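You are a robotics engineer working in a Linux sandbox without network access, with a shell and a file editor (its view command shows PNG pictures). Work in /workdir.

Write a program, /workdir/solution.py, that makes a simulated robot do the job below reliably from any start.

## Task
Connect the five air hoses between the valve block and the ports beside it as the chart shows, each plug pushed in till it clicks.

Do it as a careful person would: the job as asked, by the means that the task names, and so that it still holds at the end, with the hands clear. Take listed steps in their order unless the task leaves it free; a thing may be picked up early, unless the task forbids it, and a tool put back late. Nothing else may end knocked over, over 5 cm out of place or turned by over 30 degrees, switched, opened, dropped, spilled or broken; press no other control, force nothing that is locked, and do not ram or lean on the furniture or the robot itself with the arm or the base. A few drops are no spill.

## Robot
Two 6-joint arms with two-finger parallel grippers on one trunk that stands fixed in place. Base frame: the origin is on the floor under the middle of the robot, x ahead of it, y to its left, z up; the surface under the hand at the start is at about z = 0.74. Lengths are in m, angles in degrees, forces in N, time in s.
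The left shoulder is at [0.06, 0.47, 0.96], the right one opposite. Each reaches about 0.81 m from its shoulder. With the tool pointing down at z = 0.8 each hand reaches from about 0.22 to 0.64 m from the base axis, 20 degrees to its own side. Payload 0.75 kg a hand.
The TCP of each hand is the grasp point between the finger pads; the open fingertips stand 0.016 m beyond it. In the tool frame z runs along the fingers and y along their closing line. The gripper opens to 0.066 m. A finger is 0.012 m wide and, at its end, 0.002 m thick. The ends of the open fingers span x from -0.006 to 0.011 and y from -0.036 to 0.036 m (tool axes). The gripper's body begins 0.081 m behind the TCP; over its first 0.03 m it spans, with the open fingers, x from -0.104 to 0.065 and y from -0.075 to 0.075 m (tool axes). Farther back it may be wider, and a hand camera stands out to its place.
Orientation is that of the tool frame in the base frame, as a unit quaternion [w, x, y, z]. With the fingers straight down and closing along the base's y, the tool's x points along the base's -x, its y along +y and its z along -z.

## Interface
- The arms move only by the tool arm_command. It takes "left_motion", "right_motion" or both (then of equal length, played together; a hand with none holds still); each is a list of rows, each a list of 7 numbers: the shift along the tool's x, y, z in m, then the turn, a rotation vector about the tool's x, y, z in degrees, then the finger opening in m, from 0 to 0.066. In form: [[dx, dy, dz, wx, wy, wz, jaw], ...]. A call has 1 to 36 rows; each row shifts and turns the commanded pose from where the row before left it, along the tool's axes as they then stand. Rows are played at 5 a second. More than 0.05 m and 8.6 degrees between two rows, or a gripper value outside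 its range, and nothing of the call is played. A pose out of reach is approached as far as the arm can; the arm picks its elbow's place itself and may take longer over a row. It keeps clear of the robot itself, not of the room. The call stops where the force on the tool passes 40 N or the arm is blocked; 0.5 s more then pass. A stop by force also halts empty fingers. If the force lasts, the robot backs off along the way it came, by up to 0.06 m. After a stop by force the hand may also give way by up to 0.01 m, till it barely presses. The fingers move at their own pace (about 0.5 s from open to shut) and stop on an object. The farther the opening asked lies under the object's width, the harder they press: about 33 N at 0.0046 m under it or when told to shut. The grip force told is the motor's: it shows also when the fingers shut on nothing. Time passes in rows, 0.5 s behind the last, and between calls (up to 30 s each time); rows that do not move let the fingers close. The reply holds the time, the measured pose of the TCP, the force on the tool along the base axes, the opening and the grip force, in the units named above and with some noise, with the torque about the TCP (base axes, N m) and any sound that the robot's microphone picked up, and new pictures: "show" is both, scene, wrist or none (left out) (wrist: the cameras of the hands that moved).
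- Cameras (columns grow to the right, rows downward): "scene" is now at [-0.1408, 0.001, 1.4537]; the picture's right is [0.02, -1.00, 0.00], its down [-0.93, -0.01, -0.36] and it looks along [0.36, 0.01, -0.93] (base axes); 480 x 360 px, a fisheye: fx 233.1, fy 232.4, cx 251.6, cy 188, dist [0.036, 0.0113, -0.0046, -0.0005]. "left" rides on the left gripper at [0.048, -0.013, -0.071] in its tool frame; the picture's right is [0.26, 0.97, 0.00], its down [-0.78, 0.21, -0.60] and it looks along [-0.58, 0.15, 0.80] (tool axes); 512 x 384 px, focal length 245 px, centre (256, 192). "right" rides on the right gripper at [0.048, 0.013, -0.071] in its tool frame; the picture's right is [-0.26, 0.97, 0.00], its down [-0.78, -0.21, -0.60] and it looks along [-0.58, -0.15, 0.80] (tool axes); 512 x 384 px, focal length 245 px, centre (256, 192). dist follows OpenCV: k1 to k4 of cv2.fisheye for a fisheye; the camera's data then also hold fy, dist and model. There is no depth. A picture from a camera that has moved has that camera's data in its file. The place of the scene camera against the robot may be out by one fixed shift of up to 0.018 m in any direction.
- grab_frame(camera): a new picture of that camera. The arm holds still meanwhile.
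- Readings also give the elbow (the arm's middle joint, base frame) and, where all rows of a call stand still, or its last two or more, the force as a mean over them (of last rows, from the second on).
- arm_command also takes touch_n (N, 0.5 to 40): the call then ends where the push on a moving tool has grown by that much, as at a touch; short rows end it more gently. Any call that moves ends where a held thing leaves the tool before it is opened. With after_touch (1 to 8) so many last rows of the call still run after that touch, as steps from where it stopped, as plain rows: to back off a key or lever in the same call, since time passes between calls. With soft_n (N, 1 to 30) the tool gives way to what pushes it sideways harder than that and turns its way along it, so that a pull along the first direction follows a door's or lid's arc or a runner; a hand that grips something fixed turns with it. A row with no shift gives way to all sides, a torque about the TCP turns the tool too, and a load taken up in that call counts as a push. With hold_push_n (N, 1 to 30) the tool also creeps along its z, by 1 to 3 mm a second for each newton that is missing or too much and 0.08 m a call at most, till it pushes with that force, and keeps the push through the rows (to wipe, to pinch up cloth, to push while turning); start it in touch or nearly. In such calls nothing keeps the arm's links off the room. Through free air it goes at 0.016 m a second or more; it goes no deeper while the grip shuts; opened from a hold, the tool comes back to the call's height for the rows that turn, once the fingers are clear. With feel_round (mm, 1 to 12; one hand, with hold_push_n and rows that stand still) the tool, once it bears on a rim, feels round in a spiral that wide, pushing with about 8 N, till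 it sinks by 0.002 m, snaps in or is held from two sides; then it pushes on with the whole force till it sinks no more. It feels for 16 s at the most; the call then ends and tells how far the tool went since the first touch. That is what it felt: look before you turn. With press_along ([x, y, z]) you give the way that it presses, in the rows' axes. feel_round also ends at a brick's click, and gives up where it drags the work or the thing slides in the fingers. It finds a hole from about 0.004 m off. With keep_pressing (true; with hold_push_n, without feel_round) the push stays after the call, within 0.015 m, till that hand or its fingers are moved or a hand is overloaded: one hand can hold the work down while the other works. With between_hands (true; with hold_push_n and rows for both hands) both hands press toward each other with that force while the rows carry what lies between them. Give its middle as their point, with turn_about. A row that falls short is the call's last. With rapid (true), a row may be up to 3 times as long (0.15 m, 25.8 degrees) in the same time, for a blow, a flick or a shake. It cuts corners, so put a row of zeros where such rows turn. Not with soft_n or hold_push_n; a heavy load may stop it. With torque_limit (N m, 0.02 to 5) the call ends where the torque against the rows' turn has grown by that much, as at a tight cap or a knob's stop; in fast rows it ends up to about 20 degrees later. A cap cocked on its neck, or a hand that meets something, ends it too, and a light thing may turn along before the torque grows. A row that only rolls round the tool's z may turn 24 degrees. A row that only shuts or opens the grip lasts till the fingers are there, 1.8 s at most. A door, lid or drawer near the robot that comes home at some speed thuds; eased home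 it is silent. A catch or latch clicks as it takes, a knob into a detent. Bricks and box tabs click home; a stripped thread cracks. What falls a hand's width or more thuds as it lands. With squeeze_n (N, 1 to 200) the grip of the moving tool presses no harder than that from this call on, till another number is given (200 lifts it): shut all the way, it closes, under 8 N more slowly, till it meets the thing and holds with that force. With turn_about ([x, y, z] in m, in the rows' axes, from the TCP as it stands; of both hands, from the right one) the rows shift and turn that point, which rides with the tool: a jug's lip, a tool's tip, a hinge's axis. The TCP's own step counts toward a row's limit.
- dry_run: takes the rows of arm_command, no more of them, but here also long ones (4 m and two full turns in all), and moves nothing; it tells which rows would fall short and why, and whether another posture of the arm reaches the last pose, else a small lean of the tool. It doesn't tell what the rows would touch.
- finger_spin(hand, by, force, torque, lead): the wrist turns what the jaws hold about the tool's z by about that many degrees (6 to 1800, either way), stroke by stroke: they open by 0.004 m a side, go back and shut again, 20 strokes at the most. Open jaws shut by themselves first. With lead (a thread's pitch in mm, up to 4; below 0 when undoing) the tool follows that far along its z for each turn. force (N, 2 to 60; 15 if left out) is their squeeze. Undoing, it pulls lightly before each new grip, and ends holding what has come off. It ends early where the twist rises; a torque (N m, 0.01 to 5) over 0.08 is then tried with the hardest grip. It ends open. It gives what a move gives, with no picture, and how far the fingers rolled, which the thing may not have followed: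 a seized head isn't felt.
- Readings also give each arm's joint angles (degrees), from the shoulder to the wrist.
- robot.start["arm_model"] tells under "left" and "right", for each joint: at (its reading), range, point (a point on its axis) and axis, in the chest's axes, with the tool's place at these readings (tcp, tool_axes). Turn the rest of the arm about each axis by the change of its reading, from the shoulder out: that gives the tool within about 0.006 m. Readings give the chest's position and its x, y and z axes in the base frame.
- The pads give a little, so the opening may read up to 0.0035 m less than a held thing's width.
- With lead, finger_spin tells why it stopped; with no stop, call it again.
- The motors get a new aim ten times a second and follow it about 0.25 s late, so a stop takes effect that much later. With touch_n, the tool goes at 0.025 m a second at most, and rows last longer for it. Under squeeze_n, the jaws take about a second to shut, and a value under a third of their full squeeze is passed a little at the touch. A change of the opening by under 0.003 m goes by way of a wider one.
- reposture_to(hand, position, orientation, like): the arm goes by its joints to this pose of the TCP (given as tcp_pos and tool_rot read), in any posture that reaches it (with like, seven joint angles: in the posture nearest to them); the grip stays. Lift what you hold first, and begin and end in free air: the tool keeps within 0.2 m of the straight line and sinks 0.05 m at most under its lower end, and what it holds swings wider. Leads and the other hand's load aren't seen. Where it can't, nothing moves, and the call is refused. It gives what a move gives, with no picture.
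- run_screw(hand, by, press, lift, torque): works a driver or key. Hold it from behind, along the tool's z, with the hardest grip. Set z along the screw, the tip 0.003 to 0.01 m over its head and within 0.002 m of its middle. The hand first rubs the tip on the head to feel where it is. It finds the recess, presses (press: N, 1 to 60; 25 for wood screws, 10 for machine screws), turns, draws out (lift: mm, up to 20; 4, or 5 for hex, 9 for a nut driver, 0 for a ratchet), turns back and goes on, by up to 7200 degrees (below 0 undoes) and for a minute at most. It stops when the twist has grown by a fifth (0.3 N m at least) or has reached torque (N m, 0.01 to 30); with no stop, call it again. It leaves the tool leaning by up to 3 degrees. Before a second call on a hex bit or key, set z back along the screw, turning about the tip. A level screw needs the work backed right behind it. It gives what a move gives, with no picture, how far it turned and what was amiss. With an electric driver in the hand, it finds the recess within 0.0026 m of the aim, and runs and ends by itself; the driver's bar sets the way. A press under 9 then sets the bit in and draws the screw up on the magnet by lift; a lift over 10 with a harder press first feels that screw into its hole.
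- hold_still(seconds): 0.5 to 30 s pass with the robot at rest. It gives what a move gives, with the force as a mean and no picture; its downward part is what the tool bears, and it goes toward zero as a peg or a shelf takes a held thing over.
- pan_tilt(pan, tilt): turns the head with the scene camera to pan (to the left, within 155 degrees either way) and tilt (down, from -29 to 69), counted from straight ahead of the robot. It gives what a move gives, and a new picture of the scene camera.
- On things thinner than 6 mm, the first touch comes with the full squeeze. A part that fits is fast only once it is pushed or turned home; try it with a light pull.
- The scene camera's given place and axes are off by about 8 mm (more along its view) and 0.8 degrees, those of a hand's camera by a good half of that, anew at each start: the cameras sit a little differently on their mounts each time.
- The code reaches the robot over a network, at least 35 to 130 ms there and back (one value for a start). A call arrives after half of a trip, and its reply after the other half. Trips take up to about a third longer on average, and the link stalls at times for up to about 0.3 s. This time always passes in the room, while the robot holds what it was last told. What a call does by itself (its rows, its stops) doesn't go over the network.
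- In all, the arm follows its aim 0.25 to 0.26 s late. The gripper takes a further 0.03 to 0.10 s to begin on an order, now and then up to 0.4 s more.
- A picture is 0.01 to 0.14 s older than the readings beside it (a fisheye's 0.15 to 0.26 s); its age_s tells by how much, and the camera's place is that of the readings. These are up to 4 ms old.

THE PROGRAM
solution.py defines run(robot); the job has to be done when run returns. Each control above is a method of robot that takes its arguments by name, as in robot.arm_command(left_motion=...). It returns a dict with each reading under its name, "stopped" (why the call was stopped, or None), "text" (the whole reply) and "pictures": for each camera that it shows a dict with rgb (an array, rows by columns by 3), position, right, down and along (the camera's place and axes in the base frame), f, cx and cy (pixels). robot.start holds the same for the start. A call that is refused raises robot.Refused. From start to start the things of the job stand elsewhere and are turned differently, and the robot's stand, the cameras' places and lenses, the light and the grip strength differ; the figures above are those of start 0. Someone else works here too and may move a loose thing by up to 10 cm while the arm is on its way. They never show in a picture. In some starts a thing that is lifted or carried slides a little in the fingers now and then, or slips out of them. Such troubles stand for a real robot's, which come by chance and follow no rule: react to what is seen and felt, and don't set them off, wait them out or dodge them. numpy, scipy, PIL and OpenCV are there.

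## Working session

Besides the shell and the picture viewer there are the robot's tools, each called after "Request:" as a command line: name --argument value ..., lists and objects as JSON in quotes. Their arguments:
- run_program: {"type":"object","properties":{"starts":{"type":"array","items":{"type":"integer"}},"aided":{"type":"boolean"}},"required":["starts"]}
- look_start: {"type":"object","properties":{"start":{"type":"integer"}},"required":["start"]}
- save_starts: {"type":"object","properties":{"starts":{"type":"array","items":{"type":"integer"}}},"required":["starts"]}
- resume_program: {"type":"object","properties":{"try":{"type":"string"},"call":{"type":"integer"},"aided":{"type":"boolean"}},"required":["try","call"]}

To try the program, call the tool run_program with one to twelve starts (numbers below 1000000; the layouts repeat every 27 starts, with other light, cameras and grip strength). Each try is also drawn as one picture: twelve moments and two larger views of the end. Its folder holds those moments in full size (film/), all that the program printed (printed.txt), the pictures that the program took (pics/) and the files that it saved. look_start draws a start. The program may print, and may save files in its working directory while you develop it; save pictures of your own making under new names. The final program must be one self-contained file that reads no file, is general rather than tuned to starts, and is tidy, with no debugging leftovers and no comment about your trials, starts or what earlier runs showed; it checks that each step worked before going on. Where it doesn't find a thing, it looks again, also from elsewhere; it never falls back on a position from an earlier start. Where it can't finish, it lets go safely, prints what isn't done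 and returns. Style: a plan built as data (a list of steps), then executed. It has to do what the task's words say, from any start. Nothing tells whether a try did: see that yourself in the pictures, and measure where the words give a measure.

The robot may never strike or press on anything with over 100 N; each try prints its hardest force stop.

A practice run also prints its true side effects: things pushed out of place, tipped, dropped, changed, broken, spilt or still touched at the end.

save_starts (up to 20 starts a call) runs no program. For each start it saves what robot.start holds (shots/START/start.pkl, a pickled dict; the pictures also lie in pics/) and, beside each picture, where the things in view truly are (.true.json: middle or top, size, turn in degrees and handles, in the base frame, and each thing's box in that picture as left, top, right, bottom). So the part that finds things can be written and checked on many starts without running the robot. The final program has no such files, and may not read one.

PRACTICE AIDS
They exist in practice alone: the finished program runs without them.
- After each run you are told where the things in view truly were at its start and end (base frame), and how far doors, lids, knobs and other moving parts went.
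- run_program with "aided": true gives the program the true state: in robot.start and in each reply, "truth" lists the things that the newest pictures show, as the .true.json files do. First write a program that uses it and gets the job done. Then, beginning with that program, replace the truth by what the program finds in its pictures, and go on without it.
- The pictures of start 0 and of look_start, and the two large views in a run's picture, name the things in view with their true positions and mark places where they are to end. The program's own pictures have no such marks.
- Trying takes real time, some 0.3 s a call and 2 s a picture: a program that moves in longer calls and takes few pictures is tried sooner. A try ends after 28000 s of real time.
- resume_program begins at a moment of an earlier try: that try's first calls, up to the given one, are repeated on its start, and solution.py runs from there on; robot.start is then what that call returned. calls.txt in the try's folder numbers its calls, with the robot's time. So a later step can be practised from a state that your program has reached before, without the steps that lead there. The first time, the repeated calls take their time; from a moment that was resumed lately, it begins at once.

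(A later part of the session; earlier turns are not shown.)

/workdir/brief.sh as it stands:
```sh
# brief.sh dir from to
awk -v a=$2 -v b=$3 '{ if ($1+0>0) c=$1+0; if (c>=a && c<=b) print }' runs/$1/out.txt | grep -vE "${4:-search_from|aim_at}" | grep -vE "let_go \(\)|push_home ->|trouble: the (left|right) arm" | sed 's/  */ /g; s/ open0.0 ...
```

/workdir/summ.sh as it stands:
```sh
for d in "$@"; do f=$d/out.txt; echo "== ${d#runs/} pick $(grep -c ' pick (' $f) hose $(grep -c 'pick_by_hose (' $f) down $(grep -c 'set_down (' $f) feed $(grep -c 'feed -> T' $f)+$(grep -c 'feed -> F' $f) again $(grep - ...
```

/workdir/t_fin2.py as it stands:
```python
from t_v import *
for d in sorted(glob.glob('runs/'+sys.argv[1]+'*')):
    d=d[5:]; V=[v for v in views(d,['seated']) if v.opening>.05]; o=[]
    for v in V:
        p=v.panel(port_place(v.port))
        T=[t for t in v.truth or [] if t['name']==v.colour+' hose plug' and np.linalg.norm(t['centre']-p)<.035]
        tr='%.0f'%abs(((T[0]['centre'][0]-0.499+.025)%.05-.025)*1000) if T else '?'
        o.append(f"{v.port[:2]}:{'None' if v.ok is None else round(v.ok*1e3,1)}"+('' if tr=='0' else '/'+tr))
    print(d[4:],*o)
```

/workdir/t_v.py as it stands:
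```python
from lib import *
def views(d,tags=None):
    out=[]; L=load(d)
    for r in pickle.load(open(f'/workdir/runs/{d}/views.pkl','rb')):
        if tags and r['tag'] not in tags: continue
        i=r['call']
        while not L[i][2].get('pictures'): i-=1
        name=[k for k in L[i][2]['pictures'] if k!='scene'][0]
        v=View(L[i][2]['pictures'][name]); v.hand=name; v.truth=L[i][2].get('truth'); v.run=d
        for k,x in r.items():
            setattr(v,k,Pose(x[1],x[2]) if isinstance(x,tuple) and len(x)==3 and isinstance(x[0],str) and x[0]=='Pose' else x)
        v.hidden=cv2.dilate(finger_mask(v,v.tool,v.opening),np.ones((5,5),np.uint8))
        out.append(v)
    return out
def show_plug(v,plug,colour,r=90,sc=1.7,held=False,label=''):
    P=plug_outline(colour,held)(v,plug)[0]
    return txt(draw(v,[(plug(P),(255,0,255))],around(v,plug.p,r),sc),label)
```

Request:
run_program --starts '[18,19,21,23,26,3,11,12]' --aided true

```text
start 18: the program ran to its end; ended at 1129 s after 515 calls; force stops 0; side effects: none; picture: runs/025_start18/film.png
truly, at the start (base frame, m): blue air hose middle [0.465, -0.098, 0.743]; blue hose plug middle [0.456, 0.135, 0.748], turned -178.0 degrees; white air hose middle [0.5, -0.023, 0.743]; white hose plug middle [0.504, 0.21, 0.748], turned 179.0 degrees; white hose plug middle [0.497, -0.256, 0.748], turned 179.0 degrees; red air hose middle [0.37, 0.01, 0.743]; red hose plug middle [0.376, 0.243, 0.748], turned 178.0 degrees; red hose plug middle [0.363, -0.223, 0.748], turned 178.0 degrees; green air hose middle [0.312, -0.106, 0.743]; green hose plug middle [0.315, 0.127, 0.748], turned 179.0 degrees; green hose plug middle [0.308, -0.339, 0.748], turned 179.0 degrees; yellow air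 hose middle [0.296, 0.02, 0.743]; yellow hose plug middle [0.314, 0.252, 0.748], turned 175.0 degrees; yellow hose plug middle [0.277, -0.213, 0.748], turned 175.0 degrees; air line chart middle [0.732, 0.012, 0.923], turned -87.0 degrees
truly, at the end (base frame, m): blue air hose middle [0.392, 0.123, 0.761]; blue hose plug middle [0.499, 0.245, 0.785], turned 91.0 degrees; blue hose plug middle [0.499, 0.025, 0.785], turned -90.0 degrees; white air hose middle [0.396, -0.063, 0.76]; white hose plug middle [0.499, 0.07, 0.785], turned 90.0 degrees; red air hose middle [0.383, 0.06, 0.762]; red hose plug middle [0.499, 0.155, 0.785], turned 90.0 degrees; red hose plug middle [0.499, -0.02, 0.785], turned -89.0 degrees; green air hose middle [0.388, -0.171, 0.761]; green hose plug middle [0.499, -0.11, 0.785], turned 90.0 degrees; green hose plug middle [0.499, -0.26, 0.785], turned -90.0 degrees; yellow air hose middle [0.393, -0.193, 0.762]; yellow hose plug middle [0.499, -0.065, 0.785], turned 90.0 degrees; yellow hose plug middle [0.499, -0.325, 0.785], turned -90.0 degrees; red-banded pack middle [0.307, -0.574, 0.765], turned 0.0 degrees; blue-banded pack middle [0.392, -0.574, 0.765], turned 0.0 degrees
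truly, parts that move: order carton left bottom flap turns from 90 (shut) to 0 (open) degrees: 0 at the start, 0 to 0 on the way, 0 at the end

start 19: the program ran to its end; ended at 1382 s after 609 calls; force stops 0; side effects: none; picture: runs/025_start19/film.png
truly, at the start (base frame, m): blue air hose middle [0.467, 0.042, 0.743]; blue hose plug middle [0.464, 0.275, 0.748], turned -179.0 degrees; blue hose plug middle [0.47, -0.191, 0.748], turned -179.0 degrees; white air hose middle [0.418, -0.155, 0.743]; white hose plug middle [0.476, 0.071, 0.748], turned 166.0 degrees; white hose plug middle [0.359, -0.38, 0.748], turned 165.0 degrees; red air hose middle [0.364, 0.028, 0.743]; red hose plug middle [0.386, 0.26, 0.748], turned 175.0 degrees; red hose plug middle [0.34, -0.204, 0.748], turned 174.0 degrees; green air hose middle [0.305, -0.079, 0.744]; green hose plug middle [0.356, 0.145, 0.748], turned 155.0 degrees; green hose plug middle [0.291, -0.31, 0.748], turned 175.0 degrees; yellow air hose middle [0.309, 0.028, 0.743]; yellow hose plug middle [0.334, 0.259, 0.748], turned 172.0 degrees; yellow hose plug middle [0.305, -0.205, 0.748], turned -180.0 degrees; air line chart middle [0.708, 0.104, 0.923], turned -89.0 degrees
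truly, at the end (base frame, m): blue air hose middle [0.395, 0.122, 0.761]; blue hose plug middle [0.499, 0.025, 0.785], turned -90.0 degrees; white air hose middle [0.396, -0.06, 0.761]; white hose plug middle [0.499, 0.07, 0.785], turned 89.0 degrees; red air hose middle [0.403, 0.043, 0.758]; red hose plug middle [0.499, 0.155, 0.785], turned -90.0 degrees; red hose plug middle [0.499, -0.02, 0.785], turned -90.0 degrees; green air hose middle [0.379, -0.188, 0.763]; yellow air hose middle [0.393, -0.196, 0.765]; yellow hose plug middle [0.499, -0.065, 0.784], turned 89.0 degrees; yellow hose plug middle [0.499, -0.325, 0.785], turned -90.0 degrees; red-banded pack middle [0.307, -0.574, 0.765], turned 0.0 degrees; blue-banded pack middle [0.392, -0.575, 0.765], turned 0.0 degrees; yellow-banded pack middle [0.477, -0.574, 0.765], turned 0.0 degrees; five-cup stack middle [0.52, 0.63, 0.773], turned -115.0 degrees; green-banded pack middle [0.562, -0.574, 0.765], turned 0.0 degrees

start 21: the program ran to its end; ended at 1024 s after 462 calls; force stops 0; side effects: none; picture: runs/025_start21/film.png
truly, at the start (base frame, m): blue air hose middle [0.474, 0.039, 0.743]; blue hose plug middle [0.471, 0.272, 0.748], turned 180.0 degrees; blue hose plug middle [0.494, -0.193, 0.748], turned -172.0 degrees; white air hose middle [0.451, -0.077, 0.743]; white hose plug middle [0.425, 0.155, 0.748], turned -173.0 degrees; white hose plug middle [0.478, -0.308, 0.748], turned -174.0 degrees; red air hose middle [0.359, 0.024, 0.744]; red hose plug middle [0.362, 0.256, 0.748], turned 178.0 degrees; red hose plug middle [0.316, -0.201, 0.748], turned 153.0 degrees; green air hose middle [0.348, -0.079, 0.743]; green hose plug middle [0.329, 0.153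, 0.748], turned -175.0 degrees; green hose plug middle [0.368, -0.311, 0.748], turned -176.0 degrees; yellow air hose middle [0.308, 0.07, 0.743]; yellow hose plug middle [0.309, 0.303, 0.748], turned 180.0 degrees; yellow hose plug middle [0.306, -0.163, 0.748], turned 178.0 degrees
truly, at the end (base frame, m): blue air hose middle [0.387, 0.134, 0.762]; blue hose plug middle [0.499, 0.025, 0.785], turned -90.0 degrees; white air hose middle [0.396, -0.064, 0.759]; white hose plug middle [0.499, 0.07, 0.785], turned 90.0 degrees; white hose plug middle [0.499, -0.195, 0.785], turned -90.0 degrees; red air hose middle [0.426, 0.055, 0.771]; red hose plug middle [0.499, 0.155, 0.785], turned -90.0 degrees; red hose plug middle [0.499, -0.02, 0.785], turned -91.0 degrees; green air hose middle [0.388, -0.171, 0.761]; green hose plug middle [0.499, -0.11, 0.785], turned 90.0 degrees; green hose plug middle [0.499, -0.26, 0.785], turned -90.0 degrees; yellow air hose middle [0.393, -0.194, 0.762]; yellow hose plug middle [0.499, -0.065, 0.785], turned 90.0 degrees; yellow hose plug middle [0.499, -0.325, 0.785], turned -90.0 degrees; red-banded pack middle [0.307, -0.574, 0.765], turned 0.0 degrees; blue-banded pack middle [0.392, -0.574, 0.765], turned 0.0 degrees

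start 23: the program ran to its end; ended at 931 s after 426 calls; force stops 0; side effects: none; picture: runs/025_start23/film.png
truly, at the start (base frame, m): blue air hose middle [0.447, 0.13, 0.744]; blue hose plug middle [0.417, 0.361, 0.748], turned -172.0 degrees; blue hose plug middle [0.483, -0.1, 0.748], turned -167.0 degrees; white air hose middle [0.468, 0.034, 0.743]; white hose plug middle [0.493, 0.265, 0.748], turned 174.0 degrees; white hose plug middle [0.446, -0.198, 0.748], turned 177.0 degrees; red air hose middle [0.371, 0.086, 0.743]; red hose plug middle [0.371, 0.319, 0.748], turned 179.0 degrees; red hose plug middle [0.353, -0.145, 0.748], turned 164.0 degrees; green air hose middle [0.361, -0.058, 0.743]; green hose plug middle [0.32, 0.171, 0.748], turned -170.0 degrees; green hose plug middle [0.399, -0.287, 0.748], turned -171.0 degrees; yellow air hose middle [0.284, 0.015, 0.743]; yellow hose plug middle [0.303, 0.248, 0.748], turned 175.0 degrees; yellow hose plug middle [0.264, -0.217, 0.748], turned 175.0 degrees; air line chart middle [0.719, 0.094, 0.923], turned -80.0 degrees
truly, at the end (base frame, m): blue air hose middle [0.392, 0.224, 0.761]; blue hose plug middle [0.499, 0.125, 0.785], turned -90.0 degrees; white air hose middle [0.396, 0.036, 0.759]; white hose plug middle [0.499, 0.17, 0.785], turned 90.0 degrees; white hose plug middle [0.499, -0.095, 0.785], turned -90.0 degrees; red air hose middle [0.383, 0.16, 0.761]; red hose plug middle [0.499, 0.08, 0.785], turned -90.0 degrees; green air hose middle [0.388, -0.071, 0.761]; green hose plug middle [0.499, -0.01, 0.785], turned 90.0 degrees; green hose plug middle [0.499, -0.16, 0.785], turned -90.0 degrees; yellow air hose middle [0.393, -0.093,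 0.762]; yellow hose plug middle [0.499, 0.035, 0.785], turned 90.0 degrees; yellow hose plug middle [0.499, -0.225, 0.785], turned -90.0 degrees; red-banded pack middle [0.307, -0.474, 0.765], turned 0.0 degrees; blue-banded pack middle [0.392, -0.474, 0.765], turned 0.0 degrees; yellow-banded pack middle [0.477, -0.474, 0.765], turned 0.0 degrees

start 26: the program ran to its end; ended at 1052 s after 493 calls; force stops 0; side effects: none; picture: runs/025_start26/film.png
truly, at the start (base frame, m): blue air hose middle [0.465, 0.092, 0.743]; blue hose plug middle [0.452, 0.325, 0.748], turned -177.0 degrees; blue hose plug middle [0.478, -0.141, 0.748], turned -177.0 degrees; white air hose middle [0.453, -0.054, 0.743]; white hose plug middle [0.422, 0.176, 0.748], turned -172.0 degrees; white hose plug middle [0.485, -0.285, 0.748], turned -172.0 degrees; red air hose middle [0.387, 0.073, 0.743]; red hose plug middle [0.391, 0.306, 0.748], turned 179.0 degrees; red hose plug middle [0.383, -0.16, 0.748], turned 179.0 degrees; green air hose middle [0.356, -0.027, 0.743]; green hose plug middle [0.335, 0.205, 0.748], turned -175.0 degrees; green hose plug middle [0.377, -0.26, 0.748], turned -175.0 degrees; yellow air hose middle [0.273, 0.026, 0.743]; yellow hose plug middle [0.273, 0.259, 0.748], turned -180.0 degrees; yellow hose plug middle [0.274, -0.207, 0.748], turned -180.0 degrees; air line chart middle [0.707, 0.096, 0.923], turned -94.0 degrees
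truly, at the end (base frame, m): blue air hose middle [0.387, 0.186, 0.762]; blue hose plug middle [0.499, 0.295, 0.785], turned 90.0 degrees; blue hose plug middle [0.499, 0.075, 0.785], turned -90.0 degrees; white air hose middle [0.395, -0.011, 0.759]; white hose plug middle [0.499, 0.12, 0.785], turned 90.0 degrees; red air hose middle [0.383, 0.108, 0.761]; red hose plug middle [0.499, 0.205, 0.785], turned 90.0 degrees; red hose plug middle [0.499, 0.03, 0.785], turned -90.0 degrees; green air hose middle [0.382, -0.14, 0.759]; green hose plug middle [0.499, -0.06, 0.785], turned 90.0 degrees; yellow air hose middle [0.393, -0.146, 0.764]; yellow hose plug middle [0.499, -0.015, 0.785], turned 88.0 degrees; yellow hose plug middle [0.499, -0.275, 0.785], turned -90.0 degrees; red-banded pack middle [0.307, -0.524, 0.765], turned 0.0 degrees; blue-banded pack middle [0.392, -0.524, 0.765], turned 0.0 degrees; yellow-banded pack middle [0.477, -0.524, 0.765], turned 0.0 degrees

start 3: the program ran to its end; ended at 987 s after 464 calls; force stops 0; side effects: none; picture: runs/025_start3/film.png
truly, at the start (base frame, m): blue air hose middle [0.478, -0.03, 0.743]; blue hose plug middle [0.462, 0.203, 0.748], turned -176.0 degrees; blue hose plug middle [0.494, -0.262, 0.748], turned -176.0 degrees; white air hose middle [0.414, -0.007, 0.743]; white hose plug middle [0.419, 0.226, 0.748], turned 179.0 degrees; white hose plug middle [0.409, -0.24, 0.748], turned 179.0 degrees; red air hose middle [0.337, 0.046, 0.744]; red hose plug middle [0.339, 0.279, 0.748], turned -180.0 degrees; red hose plug middle [0.339, -0.186, 0.748], turned -172.0 degrees; green air hose middle [0.34, -0.059, 0.743]; green hose plug middle [0.308, 0.17, 0.748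], turned -175.0 degrees; green hose plug middle [0.364, -0.289, 0.748], turned -179.0 degrees; yellow air hose middle [0.287, 0.02, 0.743]; yellow hose plug middle [0.294, 0.253, 0.748], turned 178.0 degrees; yellow hose plug middle [0.28, -0.213, 0.748], turned 178.0 degrees; air line chart middle [0.713, 0.069, 0.923], turned -100.0 degrees
truly, at the end (base frame, m): blue air hose middle [0.388, 0.134, 0.76]; blue hose plug middle [0.499, 0.025, 0.785], turned -90.0 degrees; white air hose middle [0.396, -0.067, 0.759]; white hose plug middle [0.499, 0.07, 0.785], turned 90.0 degrees; red air hose middle [0.382, 0.066, 0.761]; red hose plug middle [0.499, 0.155, 0.785], turned 90.0 degrees; red hose plug middle [0.499, -0.02, 0.785], turned -90.0 degrees; green air hose middle [0.381, -0.189, 0.76]; green hose plug middle [0.499, -0.11, 0.785], turned 90.0 degrees; green hose plug middle [0.499, -0.26, 0.785], turned -90.0 degrees; yellow air hose middle [0.393, -0.194, 0.766]; yellow hose plug middle [0.499, -0.065, 0.785], turned 89.0 degrees; yellow hose plug middle [0.499, -0.325, 0.785], turned -90.0 degrees; red-banded pack middle [0.307, -0.574, 0.765], turned 0.0 degrees; blue-banded pack middle [0.392, -0.574, 0.765], turned 0.0 degrees; yellow-banded pack middle [0.477, -0.574, 0.765], turned 0.0 degrees

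start 11: the program ran to its end; ended at 1380 s after 616 calls; force stops 0; side effects: none; picture: runs/025_start11/film.png
truly, at the start (base frame, m): blue air hose middle [0.456, 0.044, 0.743]; blue hose plug middle [0.469, 0.276, 0.748], turned 176.0 degrees; blue hose plug middle [0.44, -0.188, 0.748], turned 171.0 degrees; white air hose middle [0.45, -0.181, 0.744]; white hose plug middle [0.411, 0.048, 0.748], turned -178.0 degrees; white hose plug middle [0.497, -0.409, 0.748], turned -169.0 degrees; red air hose middle [0.434, -0.062, 0.745]; red hose plug middle [0.498, 0.157, 0.748], turned 180.0 degrees; red hose plug middle [0.34, -0.275, 0.748], turned 158.0 degrees; green air hose middle [0.374, -0.211, 0.743]; green hose plug middle [0.338, 0.019, 0.748], turned -173.0 degrees; green hose plug middle [0.41, -0.441, 0.748], turned -172.0 degrees; yellow air hose middle [0.374, -0.079, 0.743]; yellow hose plug middle [0.338, 0.15, 0.748], turned -168.0 degrees; yellow hose plug middle [0.431, -0.304, 0.748], turned -165.0 degrees
truly, at the end (base frame, m): blue air hose middle [0.387, 0.086, 0.76]; blue hose plug middle [0.499, 0.195, 0.785], turned 90.0 degrees; blue hose plug middle [0.499, -0.025, 0.785], turned -90.0 degrees; white air hose middle [0.399, -0.124, 0.763]; white hose plug middle [0.499, 0.02, 0.785], turned -89.0 degrees; red air hose middle [0.412, -0.017, 0.761]; red hose plug middle [0.499, 0.105, 0.785], turned -90.0 degrees; red hose plug middle [0.499, -0.07, 0.785], turned -90.0 degrees; green air hose middle [0.388, -0.232, 0.762]; green hose plug middle [0.499, -0.31, 0.785], turned -90.0 degrees; yellow air hose middle [0.397, -0.242, 0.763]; yellow hose plug middle [0.499, -0.375, 0.785], turned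 -90.0 degrees; red-banded pack middle [0.307, -0.624, 0.765], turned 0.0 degrees; blue-banded pack middle [0.392, -0.624, 0.765], turned 0.0 degrees; five-cup stack middle [0.52, 0.58, 0.773], turned -115.0 degrees; yellow-banded pack middle [0.477, -0.624, 0.765], turned 0.0 degrees

start 12: the program ran to its end; ended at 1104 s after 503 calls; force stops 0; side effects: none; picture: runs/025_start12/film.png
truly, at the start (base frame, m): blue air hose middle [0.468, -0.008, 0.744]; blue hose plug middle [0.512, 0.221, 0.748], turned 170.0 degrees; blue hose plug middle [0.4, -0.23, 0.748], turned 158.0 degrees; white air hose middle [0.454, -0.203, 0.744]; white hose plug middle [0.486, 0.027, 0.748], turned 171.0 degrees; white hose plug middle [0.426, -0.435, 0.748], turned 175.0 degrees; red air hose middle [0.469, -0.126, 0.743]; red hose plug middle [0.471, 0.106, 0.748], turned 176.0 degrees; red hose plug middle [0.491, -0.357, 0.748], turned -172.0 degrees; green air hose middle [0.316, -0.2, 0.743]; green hose plug middle [0.337, 0.032, 0.748], turned 175.0 degrees; green hose plug middle [0.296, -0.432, 0.748], turned 175.0 degrees; yellow air hose middle [0.294, -0.052, 0.743]; yellow hose plug middle [0.307, 0.18, 0.748], turned 177.0 degrees; yellow hose plug middle [0.281, -0.285, 0.748], turned 177.0 degrees
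truly, at the end (base frame, m): blue air hose middle [0.398, 0.021, 0.759]; blue hose plug middle [0.499, 0.145, 0.785], turned 90.0 degrees; blue hose plug middle [0.499, -0.075, 0.785], turned -90.0 degrees; white air hose middle [0.4, -0.176, 0.76]; white hose plug middle [0.499, -0.03, 0.785], turned 50.0 degrees; white hose plug middle [0.499, -0.295, 0.785], turned -45.0 degrees; red air hose middle [0.383, -0.046, 0.763]; red hose plug middle [0.499, 0.055, 0.785], turned 89.0 degrees; green air hose middle [0.388, -0.271, 0.76]; green hose plug middle [0.499, -0.36, 0.785], turned -90.0 degrees; yellow air hose middle [0.393, -0.294, 0.762]; yellow hose plug middle [0.499, -0.425, 0.785], turned -90.0 degrees; five-cup stack middle [0.52, 0.53, 0.773], turned -115.0 degrees; red-banded pack middle [0.307, -0.674, 0.765], turned 0.0 degrees; blue-banded pack middle [0.392, -0.674, 0.765], turned 0.0 degrees; stiff clear sleeve middle [0.64, 0.495, 0.819], turned -90.0 degrees
```

```bash
cd /workdir; cp -r src src_025; sh summ.sh runs/025_*; python t_fin2.py 025 | cut -c1-420; grep -hE "pop|thud" runs/025_*/out.txt | head
```

```text
== 025_start11 pick 19 hose 3 down 6 feed 10+1 again 2 real 1381 cpu 142
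      1  something is in the fingers' way
      1  the blue plug is no longer where it was seen
      1  the fingers do not hold the thing
      1  the hose is caught
== 025_start12 pick 16 hose 2 down 6 feed 10+0 again 0 real 988 cpu 104
== 025_start18 pick 16 hose 2 down 4 feed 10+0 again 0 real 992 cpu 128
      1  the fingers do not hold the thing
      1  the right arm was stopped: the held thing left the tool; 
== 025_start19 pick 20 hose 2 down 9 feed 10+0 again 1 real 1300 cpu 143
      1  the blue plug is no longer where it was seen
== 025_start21 pick 14 hose 2 down 3 feed 10+0 again 0 real 933 cpu 119
      1  the fingers do not hold the thing
== 025_start23 pick 13 hose 1 down 3 feed 10+0 again 0 real 863 cpu 97
== 025_start26 pick 17 hose 2 down 5 feed 10+0 again 0 real 975 cpu 113
      2  the yellow plug is no longer where it was seen
== 025_start3 pick 13 hose 1 down 2 feed 10+1 again 0 real 913 cpu 112
      1  the fingers do not hold the thing
start11 FO:0.3 2:-0.8 3:-0.9 BA:-0.3 SU:-0.1 1:0.7 1:0.3 1:-0.2 BL:-0.6 5:-0.9 EJ:-0.0 4:-0.0 FO:-0.1 BA:-0.3 1:7.2/7 1:6.6/7 1:5.9/7 1:0.3 2:-0.5 3:-0.5 4:-0.3 5:-0.9 SU:1.7/1 SU:1.1/1 SU:1.2/1 SU:0.2 BL:-0.6 EJ:0.2 FO:0.2 BA:-0.4 1:0.2 2:-0.4 3:-0.6 4:-0.3 5:-0.9 SU:0.2 BL:-0.7 EJ:0.0
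start12 FO:0.1 2:-1.0 3:-1.1 BA:0.1 1:-0.2 SU:-0.4 BL:-0.7 5:-0.9 EJ:-0.4 4:-1.0 FO:-0.4 BA:-0.3 1:-0.5 2:-0.7 3:-1.1 4:-1.1 5:-0.8 SU:-0.3 BL:-0.6 EJ:-0.2
start18 FO:-0.3 2:-1.0 3:-0.9 BA:0.1 SU:0.0 1:-0.4 BL:-0.3 5:-0.7 EJ:0.4 4:-0.3 FO:-0.0 BA:-0.1 1:-0.4 2:-0.8 3:-0.5 4:-0.1 5:-0.7 SU:0.4 BL:-0.6 EJ:0.3
start19 FO:-0.5 2:-0.9 3:-0.8 BA:-0.2 1:-0.1 SU:-0.2 BL:-0.4 5:-0.7 EJ:0.1 4:-0.1 FO:-0.3 BA:-0.1 1:-0.0 2:-0.5 3:-0.6 4:-0.3 5:0.3/1 5:-0.1/1 5:0.3/1 5:-0.7 SU:0.1 BL:-0.0/1 EJ:-0.7 FO:-0.4 BA:-0.1 1:-0.1 2:-0.7 3:-0.5 4:-0.3 5:-0.8 SU:0.2 BL:0.0/1 EJ:-0.4
start21 FO:-0.2 2:-0.7 3:-1.0 BA:-0.5 SU:0.0 1:-0.2 BL:-0.9 5:-0.9 EJ:-0.2 4:-0.3 FO:-0.3 BA:-0.6 1:-0.2 2:-0.8 3:-0.7 4:-0.3 5:-0.8 SU:0.1 BL:-0.7 EJ:-0.0
start23 FO:-0.5 2:-0.7 BA:0.1 3:-0.4 SU:-0.0 1:-0.0 BL:-0.5 5:-1.0 EJ:-0.8 4:-0.1 FO:-0.2 BA:-0.0 1:-0.1 2:-0.7 3:-0.3 4:-0.2 5:-1.2 SU:-0.4 BL:-0.4 EJ:0.0 EJ:-0.4 EJ:-0.4
start26 FO:-0.4 2:-0.7 3:-1.0 BA:-0.2 1:-0.1 SU:-0.1 BL:-0.7 5:-0.7 EJ:0.0 4:-0.1 FO:-0.4 BA:-0.4 1:-0.0 2:-0.7 3:-0.6 4:-0.2 5:-0.7 SU:0.4 SU:0.1 BL:-0.3 EJ:0.1
start3 FO:-0.2 2:-0.8 3:-0.9 BA:-0.2 SU:-0.2 1:-0.3 BL:-0.8 5:-0.8 EJ:-0.0 4:-0.4 FO:-0.1 BA:-0.3 1:-0.2 2:-0.8 3:-0.9 4:-0.4 5:-0.7 SU:0.3 BL:-0.4 EJ:-0.0
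```

```bash
cd /workdir && cat src/a_head.py src/b_view.py src/c_fingers.py src/d_panel.py src/g_cal.py
```

```text
"""Connects five air hoses between the valve block and the ports beside it."""
from functools import cache
from itertools import product

import cv2
import numpy as np
from PIL import Image, ImageDraw, ImageFont
from scipy import ndimage as ndi
from scipy.optimize import least_squares, linear_sum_assignment
from scipy.spatial.transform import Rotation

X, Y, Z = np.eye(3)
TABLE = 0.74


# ---------------------------------------------------------------- geometry

def unit(v):
    v = np.asarray(v, float)
    return v / (np.linalg.norm(v, axis=-1, keepdims=True) + 1e-12)


def turn(vector):
    """Rotation matrix of a rotation vector in degrees."""
    return cv2.Rodrigues(np.radians(np.asarray(vector, float)))[0]


def turn_of(matrix):
    """Rotation vector, in degrees, of a rotation matrix."""
    return Rotation.from_matrix(matrix).as_rotvec(degrees=True)


def angle_about(axis, a, b):
    """The turn about an axis, in degrees, that brings a nearest to b."""
    return np.degrees(np.arctan2(np.linalg.det([axis, a, b]), a @ b - (a @ axis) * (b @ axis)))


def heading_of(direction):
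    return angle_about(Z, X, direction)


class Pose:
    """A rigid transform; calling it maps points."""

    def __init__(self, p=(0, 0, 0), R=np.eye(3)):
        self.p, self.R = np.array(p, float), np.array(R, float)

    def __call__(self, points):
        return np.asarray(points, float) @ self.R.T + self.p

    def __mul__(self, other):
        return Pose(self(other.p), self.R @ other.R)

    def inv(self):
        return Pose(-self.p @ self.R, self.R.T)

    def shifted(self, by):
        return Pose(self.p + by, self.R)

    def gap_to(self, other):
        """Shift (m) and turn (degrees) that lead to the other pose."""
        return np.r_[other.p - self.p, turn_of(other.R @ self.R.T)]

    def moved(self, gap):
        return Pose(self.p + gap[:3], turn(gap[3:]) @ self.R)


class Kinematics:
    """One arm's chain of joints, built from the robot's own model."""

    def __init__(self, model, chest):
        self.used = [i for i, axis in enumerate(model["axis"]) if any(axis)]
        self.home = np.array(model["at"])[self.used]
        self.range = np.array(model["range"])[self.used]
        self.points = chest(np.array(model["point"])[self.used])
        self.axes = unit(np.array(model["axis"])[self.used]) @ chest.R.T
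        tool_axes = Rotation.from_matrix(np.array(model["tool_axes"]).T).as_matrix()
        self.tool = chest * Pose(model["tcp"], tool_axes)

    def forward(self, q):
        """The tool's pose, and its Jacobian (m and degrees for each degree)."""
        chain, points, axes = Pose(), [], []
        for point, axis, angle in zip(self.points, self.axes, q - self.home):
            points.append(chain(point))
            axes.append(chain.R @ axis)
            R = turn(axis * angle)
            chain = chain * Pose(point - R @ point, R)
        tool = chain * self.tool
        return tool, np.c_[np.radians(np.cross(axes, tool.p - points)), axes].T

    def refine(self, q, pose, joints=6):
        """Joint angles near q that reach the pose; with three joints, its position only."""
        q, weight = np.array(q, float), np.r_[np.full(3, 200.0), np.ones(3)]
        for _ in range(12):
            tool, jacobian = self.forward(q)
            gap, jacobian = (tool.gap_to(pose) * weight)[:joints], (jacobian * weight[:, None])[:joints, :joints]
            if np.abs(gap).max() < 0.02:
                break
            step = np.linalg.solve(jacobian.T @ jacobian + 0.003 * np.eye(joints), jacobian.T @ gap)
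            q[:joints] += step * min(1, 15 / np.abs(step).max())
        return q

    def posture(self, pose):
        """Joint angles that reach the pose with the elbow up and the wrist bent down, or None."""
        (shoulder, elbow, wrist), axes = self.points[[1, 2, 4]], self.axes
        motion = pose * self.tool.inv()
        reach, upper, fore = motion(wrist) - shoulder, elbow - shoulder, wrist - elbow
        bend = (reach @ reach - upper @ upper - fore @ fore) / (2 * np.linalg.norm(upper) * np.linalg.norm(fore))
        if abs(bend) > 1:
            return None
        by = np.zeros(6)
        by[0] = angle_about(axes[0], upper + fore, reach)
        by[2] = np.degrees(np.arccos(bend)) - angle_about(axes[2], upper, fore)
        swing, fold = turn(axes[0] * by[0]), turn(axes[2] * by[2])
        by[1] = angle_about(axes[1], upper + fold @ fore, reach @ swing)
        rest = (swing @ turn(axes[1] * by[1]) @ fold).T @ motion.R
        by[3] = angle_about(axes[3], axes[5], rest @ axes[5])
        rest = turn(axes[3] * -by[3]) @ rest
        by[4] = angle_about(axes[4], axes[5], rest @ axes[5])
        by[5] = angle_about(axes[5], axes[4], turn(axes[4] * -by[4]) @ rest @ axes[4])
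        return (self.home + by + 180) % 360 - 180


# ---------------------------------------------------------------- pictures

BRIGHT, DARK, ANY = np.full(3, 1 / 3), np.full(3, -1 / 3), np.zeros(3)


class View:
    """A picture with the pose of its camera in the base frame."""

    def __init__(self, picture):
        self.data = picture
        self.rgb = cv2.GaussianBlur(np.asarray(picture["rgb"], np.float32), (0, 0), 0.6)
        self.soft = np.log(cv2.GaussianBlur(self.rgb, (0, 0), 1.2) + 8)
        axes = np.array([picture["right"], picture["down"], picture["along"]]).T
        self.pose = Pose(picture["position"], Rotation.from_matrix(axes).as_matrix())
        self.focal = np.array([picture["f"], picture.get("fy", picture["f"])])
        self.centre = np.array([picture["cx"], picture["cy"]]) - 0.5
        self.hidden, self.masks = np.zeros(self.rgb.shape[:2], np.uint8), None

    def project(self, points):
        c = self.pose.inv()(points)
        if "dist" in self.data:
            r = np.hypot(c[..., :1], c[..., 1:2]) + 1e-12
            angle = np.arctan2(r, c[..., 2:])
            bent = angle * np.polyval([*self.data["dist"][::-1], 1], angle ** 2)
            return self.centre + self.focal * c[..., :2] * bent / r
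        return self.centre + self.focal * c[..., :2] / np.maximum(c[..., 2:], 1e-3)

    def rays(self, pixels):
        flat = (np.asarray(pixels, float) - self.centre) / self.focal
        return unit(np.concatenate([flat, np.ones_like(flat[..., :1])], -1)) @ self.pose.R.T

    def read(self, pixels, image=None):
        """Interpolated values of the picture, or of an image of its size."""
        image = self.rgb if image is None else image
        grid = np.clip(pixels, -9, 9999).astype(np.float32).reshape(len(pixels), -1, 2)
        values = cv2.remap(image, grid, None, cv2.INTER_LINEAR, borderMode=cv2.BORDER_REPLICATE)
        return values.reshape(pixels.shape[:-1] + image.shape[2:])

    def shows(self, pixels):
        """Whether pixels lie in the picture and clear of the fingers."""
        size = np.array(self.hidden.shape[::-1])
        inside = ((pixels > 2) & (pixels < size - 3)).all(-1)
        index = np.clip(np.rint(pixels), 0, size - 1).astype(int)
        return inside & (self.hidden[index[..., 1], index[..., 0]] == 0)


def ring_edges(corners, tint):
    """Edges (from, to, tint) round a polygon that runs clockwise in the picture."""
    return [(a, b, tint) for a, b in zip(corners, np.roll(corners, -1, 0))]


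def edge_samples(view, pose, edges, spacing=2.5):
    """Points along model edges, with their outward normals in the picture and their tints."""
    a, b, tint = (np.array(column, float) for column in zip(*edges))
    run = view.project(pose(b)) - view.project(pose(a))
    count = np.clip(np.rint(np.linalg.norm(run, axis=1) / spacing), 1, 60).astype(int)
    edge = np.repeat(np.arange(len(a)), count)
    share = np.concatenate([(np.arange(n) + 0.5) / n for n in count])[:, None]
    points = a[edge] + (b - a)[edge] * share
    run = unit(view.project(pose(points + (b - a)[edge] * 0.01)) - view.project(pose(points)))
    return points, np.c_[run[:, 1], -run[:, 0]], tint[edge]


def visible_samples(view, pose, edges):
    points, normals, tints = edge_samples(view, pose, edges)
    seen = view.shows(view.project(pose(points))) & (view.pose.inv()(pose(points))[:, 2] > 0.03)
    return points[seen], normals[seen], tints[seen]


def edge_peaks(view, pixels, normals, tints, reach):
    """Offsets and strengths of the steps met along each normal.

    A tint weighs the log colour channels: by it the inside has to exceed the outside."""
    offsets = np.arange(-reach - 2.5, reach + 2.6, 0.5)
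    line = pixels[:, None] + offsets[None, :, None] * normals[:, None]
    side = (normals[:, ::-1] * [1, -1])[:, None]
    colour = sum(view.read(line + k * side) for k in (-1, 0, 1)) / 3
    slope = np.linalg.norm(colour[:, 6:-2] - colour[:, 2:-6], axis=2)
    log = np.log(colour + 8)
    change = np.einsum("nkc,nc->nk", log[:, :-10] - log[:, 10:], tints)
    gate = np.where(tints.any(1)[:, None], np.clip(change / 0.2, 0, 1), 1)
    before, here, after = slope[:, :-2], slope[:, 1:-1], slope[:, 2:]
    contrast = here / (colour[:, 5:-5].mean(2) + 25)
    strength = gate * contrast ** 2 / (contrast ** 2 + 0.12 ** 2) * ((here >= before) & (here > after))
    shift = 0.25 * (after - before) / np.maximum(2 * here - before - after, 1e-6)
    return offsets[5:-5] + np.clip(shift, -0.25, 0.25), strength


def displaced(pose, state, pivot):
    """The pose after a shift and a turn given in the pivot's axes."""
    return pivot * Pose(state[:3], turn(state[3:6])) * pivot.inv() * pose


def fit_outline(view, outline, expected, spread, start=None, pivot=None, reaches=(5, 3, 2)):
    """Moves a model till its outline lies on edges of the picture.

    The pose may leave the expected one by about `spread`: three shifts and three turns in the
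    axes of `pivot`; a seventh number frees the view's focal length as well.
    Returns the pose and the share of the outline that is met."""
    pivot = pivot or expected
    pose, spread, focal = start or expected, np.array(spread, float), view.focal
    local = pivot.inv() * pose * expected.inv() * pivot
    state = np.r_[local.p, turn_of(local.R), 0][:len(spread)]
    for reach in reaches:
        points, normals, tints = outline(view, pose)
        if len(points) < 8:
            return pose, 0.0
        pixels = view.project(pose(points))
        offsets, strength = edge_peaks(view, pixels, normals, tints, reach)

        def across(state):
            view.focal = focal * (1 + state[6:].sum())
            return ((view.project(displaced(expected, state, pivot)(points)) - pixels) * normals).sum(1)

        slopes = np.array([across(state + step * 0.01) * 100 for step in np.diag(spread)]).T
        for width in np.geomspace(0.6 * reach, 0.7, 6):
            miss = offsets - across(state)[:, None]
            weight = strength * np.exp(-0.5 * (miss / width) ** 2)
            miss = (weight * miss).sum(1) / (weight.sum(1) + 1e-9)
            met = weight.max(1)
            weighted = slopes.T * met / 1.5
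            state += spread * np.linalg.solve(weighted @ slopes + np.eye(len(state)), weighted @ miss - state / spread)
        across(state)
        pose = displaced(expected, state, pivot)
    return pose, float(met.mean())


def shift_scores(view, outline, pose, shifts):
    """For each of many shifts of the model, how much of its outline falls on fitting contrast."""
    points, normals, tints = outline(view, pose)
    if len(points) < 8:
        return np.zeros(len(shifts))
    points, normals, tints = (column[::len(points) // 90 + 1] for column in (points, normals, tints))
    pixels = view.project(pose(points) + shifts[:, None])
    step = view.read(pixels - 2 * normals, view.soft) - view.read(pixels + 2 * normals, view.soft)
    contrast = np.where(tints.any(1), (step * tints).sum(2), 0.5 * np.abs(step).mean(2))
    return np.tanh(contrast / 0.4).mean(1)


def lattice(*ranges):
    """All points of a grid given as (half width, step) along x, y and z."""
    axes = [np.arange(-half, half + step / 2, step) for half, step in ranges]
    return np.stack(np.meshgrid(*axes), -1).reshape(-1, len(axes))


# ---------------------------------------------------------------- the fingers

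# Silhouette of one finger in the tool frame; y counts outward from its pad.
FINGER_EDGE = np.array([[-0.0194, 0.0047, -0.03], [-0.0026, 0.0, 0.0157],
                        [0.0073, 0.0001, 0.016], [0.0070, 0.0021, 0.016], [0.0142, 0.0179, -0.02]])
FINGER_ROOT = np.array([[x, y, z] for x, inner, outer, z in (
    (-0.0194, 0.0047, 0.022, -0.03), (0.0142, 0.0037, 0.018, -0.02), (0.0235, 0.006, 0.027, -0.043),
    (0.0235, 0.007, 0.03, -0.055), (-0.026, 0.008, 0.03, -0.06)) for y in (inner, outer)])


def finger_points(points, opening, side):
    return (points + [0, opening / 2, 0]) * [1, side, 1]


def finger_outline(opening):
    def outline(view, pose):
        edges = []
        for side in (1, -1):
            chain = finger_points(FINGER_EDGE, opening, side)[::side]
            edges += [(a, b, DARK) for a, b in zip(chain, chain[1:])]
        return visible_samples(view, pose, edges)
    return outline


def finger_mask(view, tool, opening):
    mask = np.zeros_like(view.hidden)
    for side in (1, -1):
        for part in (FINGER_EDGE, FINGER_ROOT):
            pixels = np.clip(view.project(tool(finger_points(part, opening, side))), -2e4, 2e4)
            cv2.fillConvexPoly(mask, cv2.convexHull(np.rint(pixels).astype(np.int32)), 1)
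    return mask


# ---------------------------------------------------------------- the row of ports
# Its frame sits in the mouth of the middle valve: x into the block, y to the left, z up.

PORT_NAMES = ["FOLD", "BACK", "1", "2", "3", "4", "5", "SUCK", "BLOW", "EJECT"]
PORT_Y = np.array([0.265, 0.175, 0.09, 0.045, 0.0, -0.045, -0.09, -0.175, -0.24, -0.305])
HOLE_RADIUS, NUT_RADIUS = 0.0041, 0.0116
LABEL_LOW, LABEL_HIGH, DIGIT_HALF, WORD_HALF = 0.0163, 0.0309, 0.0082, 0.0184
FACE_LOW, FACE_HIGH, VALVE_HALF, POST_HALF = -0.0383, 0.0352, 0.1146, 0.0197
PORT_HEIGHT = 0.045
BRASS = np.array([0.7, 0.2, -0.9])


def port_place(name):
    return Y * PORT_Y[PORT_NAMES.index(name)]


def face_polygon(y, radius, corners):
    angle = np.arange(corners) * 2 * np.pi / corners
    return np.c_[0 * angle, y - radius * np.sin(angle), radius * np.cos(angle)]


def face_rectangle(y, half, low, high):
    return np.array([[0, y + half, high], [0, y - half, high], [0, y - half, low], [0, y + half, low]])


def panel_outline(taken=()):
    """Edges of the faces, labels and free ports."""
    def outline(view, pose):
        edges = ring_edges(face_rectangle(0, VALVE_HALF, FACE_LOW, FACE_HIGH), ANY)
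        for name, y in zip(PORT_NAMES, PORT_Y):
            half = DIGIT_HALF if name.isdigit() else WORD_HALF
            edges += ring_edges(face_rectangle(y, half, LABEL_LOW, LABEL_HIGH), BRIGHT)
            if not name.isdigit():
                edges += ring_edges(face_rectangle(y, POST_HALF, FACE_LOW, 0.012), ANY)[1:]
            if name not in taken:
                edges += ring_edges(face_polygon(y, HOLE_RADIUS, 16), DARK)
                if name != "BLOW":
                    edges += ring_edges(face_polygon(y, NUT_RADIUS, 6), BRASS)
        return visible_samples(view, pose, edges)
    return outline


def find_holes(view, panel, low, high):
    """Pixels of dark holes ringed with brass, within a (y, z) window of the faces."""
    step = 0.001
    z, y = np.mgrid[low[1]:high[1]:step, low[0]:high[0]:step]
    pixels = view.project(panel(np.dstack([0 * y, y, z])))
    face = np.log(cv2.GaussianBlur(view.read(pixels), (0, 0), 1.3) + 8)
    seen = view.shows(pixels)
    shifts = np.rint(face_polygon(0, 0.0086, 12)[:, :0:-1] / step).astype(int)
    ring = np.array([np.roll(face, -shift, (0, 1)) for shift in shifts])
    counts = np.array([np.roll(seen, -shift, (0, 1)) for shift in shifts])
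    darker = np.tanh((ring[..., 0] - face[..., 0]) / 0.5)
    warmer = np.tanh((ring - face) @ BRASS / 0.2)
    brassy = np.tanh((ring @ BRASS - np.median(face[seen] @ BRASS) + 0.1) / 0.2) if seen.any() else 0
    score = ((darker + warmer + brassy) / 3 * counts).sum(0) / np.maximum(counts.sum(0), 7) * seen
    peaks = np.argwhere((score == ndi.maximum_filter(score, 15)) & (score > 0.6))
    peaks = sorted(peaks, key=lambda at: -score[tuple(at)])[:14]
    return np.array([pixels[tuple(at)] for at in peaks]).reshape(-1, 2)


def fit_points(view, points, pixels, expected, spread, pivot):
    """The likeliest pose that puts points on pixels, and how unlikely it is."""
    spread, state = np.array(spread, float), np.zeros(6)

    def moved(state):
        return pivot * Pose(state[:3] * spread[:3], turn(state[3:] * spread[3:])) * pivot.inv() * expected

    def miss(state):
        return (pixels - view.project(moved(state)(points))).ravel() / 2.5

    for _ in range(3):
        slopes = np.array([(miss(state) - miss(state + step)) * 100 for step in np.eye(6) / 100])
        state += np.linalg.solve(slopes @ slopes.T + np.eye(6), slopes @ miss(state) - state)
    return moved(state), state @ state + miss(state) @ miss(state)


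def face_agreement(view, panel):
    """How well the faces under the ports show their colours: blue, grey, black, brass, grey."""
    pixels = view.project(panel(np.c_[0 * PORT_Y, PORT_Y, 0 * PORT_Y - 0.018]))
    colour = np.log(view.read(pixels) + 8)
    warmth = colour[:, 0] - colour[:, 2]
    kind = np.where(warmth < -0.5, -1, np.where(warmth > 0.65, 1, 0))
    wanted = np.array([-1, -1, 0, 0, 0, 0, 0, 0, 1, 0])
    return (np.where(kind == wanted, 0.3, -1.0) * view.shows(pixels)).sum()


def search_panel(view, expected, spread, pivot):
    """The row of ports in a wide view, when its place is known only roughly; or None."""
    holes = find_holes(view, expected, (-0.42, -0.06), (0.40, 0.06))
    ports = np.outer(PORT_Y, Y)
    guess = view.project(expected(ports))
    best, best_score = None, 2.5
    for hole in holes:
        for first in np.flatnonzero(np.linalg.norm(guess - hole, axis=1) < 150):
            pose = fit_points(view, ports[[first]], hole[None], expected, spread, pivot)[0]
            pairs, cost = {first: hole}, 0.0
            for port in np.argsort(np.abs(PORT_Y - PORT_Y[first]))[1:]:
                gaps = np.linalg.norm(holes - view.project(pose(ports[port])), axis=1)
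                if gaps.min() < 22:
                    trial = {**pairs, port: holes[gaps.argmin()]}
                    found = fit_points(view, ports[list(trial)], np.array(list(trial.values())), expected, spread, pivot)
                    if len(pairs) == 1 or found[1] < cost + 12:
                        pairs, (pose, cost) = trial, found
            score = len(pairs) + face_agreement(view, pose) - cost / 12
            if len(pairs) >= 3 and score > best_score:
                best, best_score = pose, score
    if best is None:
        return None
    pose, met = fit_outline(view, panel_outline(), expected, spread, best, pivot, (6, 4, 3, 2))
    return pose if met > 0.4 else None


def track_panel(view, expected, within, spread, taken=()):
    """The row of ports in a view, when its place is nearly known; and how much of its outline is met."""
    shifts = lattice((0, 1), (within, within / 12), (within, within / 12))
    outline = panel_outline(taken)
    scores = shift_scores(view, outline, expected, shifts) - 0.02 * (shifts ** 2).sum(1) / within ** 2
    return fit_outline(view, outline, expected, spread, expected.shifted(shifts[scores.argmax()]), Pose(view.tool.p))


# ---------------------------------------------------------------- calibration

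def find_mount(hand, views):
    """Where the camera truly sits on the gripper, from the outline of the fingers."""
    stated, shifts = hand.stated_mount, lattice(*[(0.012, 0.001)] * 3)
    scores = -0.002 * ((shifts / 0.004) ** 2).sum(1)
    for view in views:
        view.pose, view.focal, view.hidden = stated, hand.focal, np.zeros_like(view.hidden)
        scores += shift_scores(view, finger_outline(view.opening), Pose(), shifts)
    start = Pose(shifts[scores.argmax()])
    fits = [fit_outline(view, finger_outline(view.opening), Pose(), [0.004] * 3 + [0.5] * 3, start, stated, (6, 4, 2))
            for view in views]
    gaps = [Pose().gap_to(pose) for pose, met in fits if met > 0.85 * max(met for _, met in fits)]
    hand.mount = Pose().moved(np.median(gaps, 0)).inv() * stated


def fit_faults(hands, sightings, panel):
    """Finds the arms' faults and the row's place from sightings (hand, joints, tool in the row's frame)."""
    def unpack(values):
        for hand, faults in zip(hands, values[4:].reshape(2, -1)):
            hand.faults = faults * FAULT_SPREAD
        return Pose(panel.p + values[:3] * 0.01, turn(Z * values[3]))

    def misses(values):
        row = unpack(values)
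        gaps = np.array([hand.pose_at(q).gap_to(row * tool) for hand, q, tool in sightings]) / ([0.0015] * 3 + [0.4] * 3)
        gaps /= (1 + (gaps ** 2).mean(1, keepdims=True) / 4) ** 0.35
        return np.r_[gaps.ravel(), values[4:], values[3] / 2, (row.p[2] - TABLE - PORT_HEIGHT) / 0.003]

    first = np.r_[np.zeros(3), turn_of(panel.R)[2], np.concatenate([hand.faults / FAULT_SPREAD for hand in hands])]
    return unpack(least_squares(misses, first, max_nfev=15, x_scale=10.0).x)
```

```bash
cd /workdir && awk 'length>120{c++} END{print c}' src/*.py; sh brief.sh 025_start11 1 700 "search_from|aim_at|choose|spot_|calibrate|feed -> True|set_down ->|close_on" 130 | grep -B4 -A2 -E "trouble|feed|push_again" | head -70
```

```text
14
 38 pick (blue <-69 -115 7.7 h-92 t0>)
 45 pick -> False held[2.8 0.2 9.2] p10 met0.71 open0.0157 err[-4.3 -3.5 -0.5] -0 tilt90
 45 set_down (blue)
 49 pick (blue <-41 345 7.4 h79 t0>)
 trouble: the blue plug is no longer where it was seen
 52 pick (white <-11 -336 7.8 h-87 t-1>)
 61 pick -> False held[ 3.4 0.3 13.4] p-27 met0.4 open0.0163 err[-4.3 0.6 0.2] 0 tilt90
 61 set_down (white)
 65 pick (red <-11 211 7.6 h99 t2>)
 71 pick_by_hose (red <-15 229 10.6 h62 t-2>)
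 76 go -> False off[ 1.1 -1. 7.2] 1 F[-9.5 7.6 11.9] open0.0195
 trouble: something is in the fingers' way
 84 pick (blue <-42 309 7.0 h80 t0>)
 92 pick -> False held[ 2.8 -0.1 9.6] p10 met0.67 open0.0157 err[-1.1 -2.4 -0. ] -0 tilt90
--
 96 pick (red <-18 228 7.9 h55 t1>)
 98 pick_by_hose (red <-14 230 10.0 h63 t-1>)
 103 ! None the force on the tool changed by as much 
 103 go -> True off[-1.1 -1.5 4.5] 0 F[-0.9 -0.2 0.6] open0.0187
 trouble: the fingers do not hold the thing
 119 pick (red <-46 243 7.4 h73 t-0>)
 128 pick -> False held[ 4.8 -0. 9.1] p1 met0.67 open0.0156 err[-2.1 -1.7 -0.8] 0 tilt90
--
 485 go -> False off[-1.1 0.6 3.2] 0 F[-4.2 -4.6 6.8] open0.0195
 490 pick -> False held[-53.8 2.1 6. ] p0 met0.6 open0.0036 err[-15.8 24.3 20. ] -14 tilt65
 490 set_down (yellow (4 1))
 491 go -> off[58.1 -8.6 12.1] 6 F[28.8 5.2 0.9] open0.0047 q[ 54. 27. 109. -2. 39. 45.] want[ 61. 28. 110. -0. 41. 47.]
 trouble: the hose is caught
 492 go -> False off[ 7.5 -0.1 0.7] 1 F[7. 2.4 1.5] open0.0036
 493 go -> False off[4.7 0.3 1.7] 1 F[6.9 3.4 2.7] open0.0036
 497 pick (yellow <-167 -8 7.3 h75 t-1> (4 1))
 498 slide_for -> SLIDE
 505 pick -> True held[ 0.2 0.2 11.5] p18 met0.52 open0.0163 err[-2. -2.5 -2.4] -3 tilt84
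 505 push_home (yellow 4)
 527 feed -> False -15.2,-1.2,-2.1 -14.4,-0.9,-1.9 -12.1,-1.1,-1.1 -10.8,-0.9,-1.5 -10.6,-1.9,-3.0 -9.0,-2.1,-2.0 -7.9,-2.3,-2.7 -
 558 check_ports ()
 562 plug_in_port -> 1 7.2 [0.492]
 563 plug_in_port -> 1 6.6 [0.492]
 564 plug_in_port -> 1 5.9 [0.492]
 564 push_again (1 0.00663)
 565 plug_in_port -> 1 7.1 [0.492]
 584 plug_in_port -> SUCK 1.7 [0.498]
 585 plug_in_port -> SUCK 1.1 [0.498]
 586 plug_in_port -> SUCK 1.2 [0.498]
 586 push_again (SUCK 0.0012)
 587 plug_in_port -> SUCK 1.8 [0.498]
 603 check_ports ()
```

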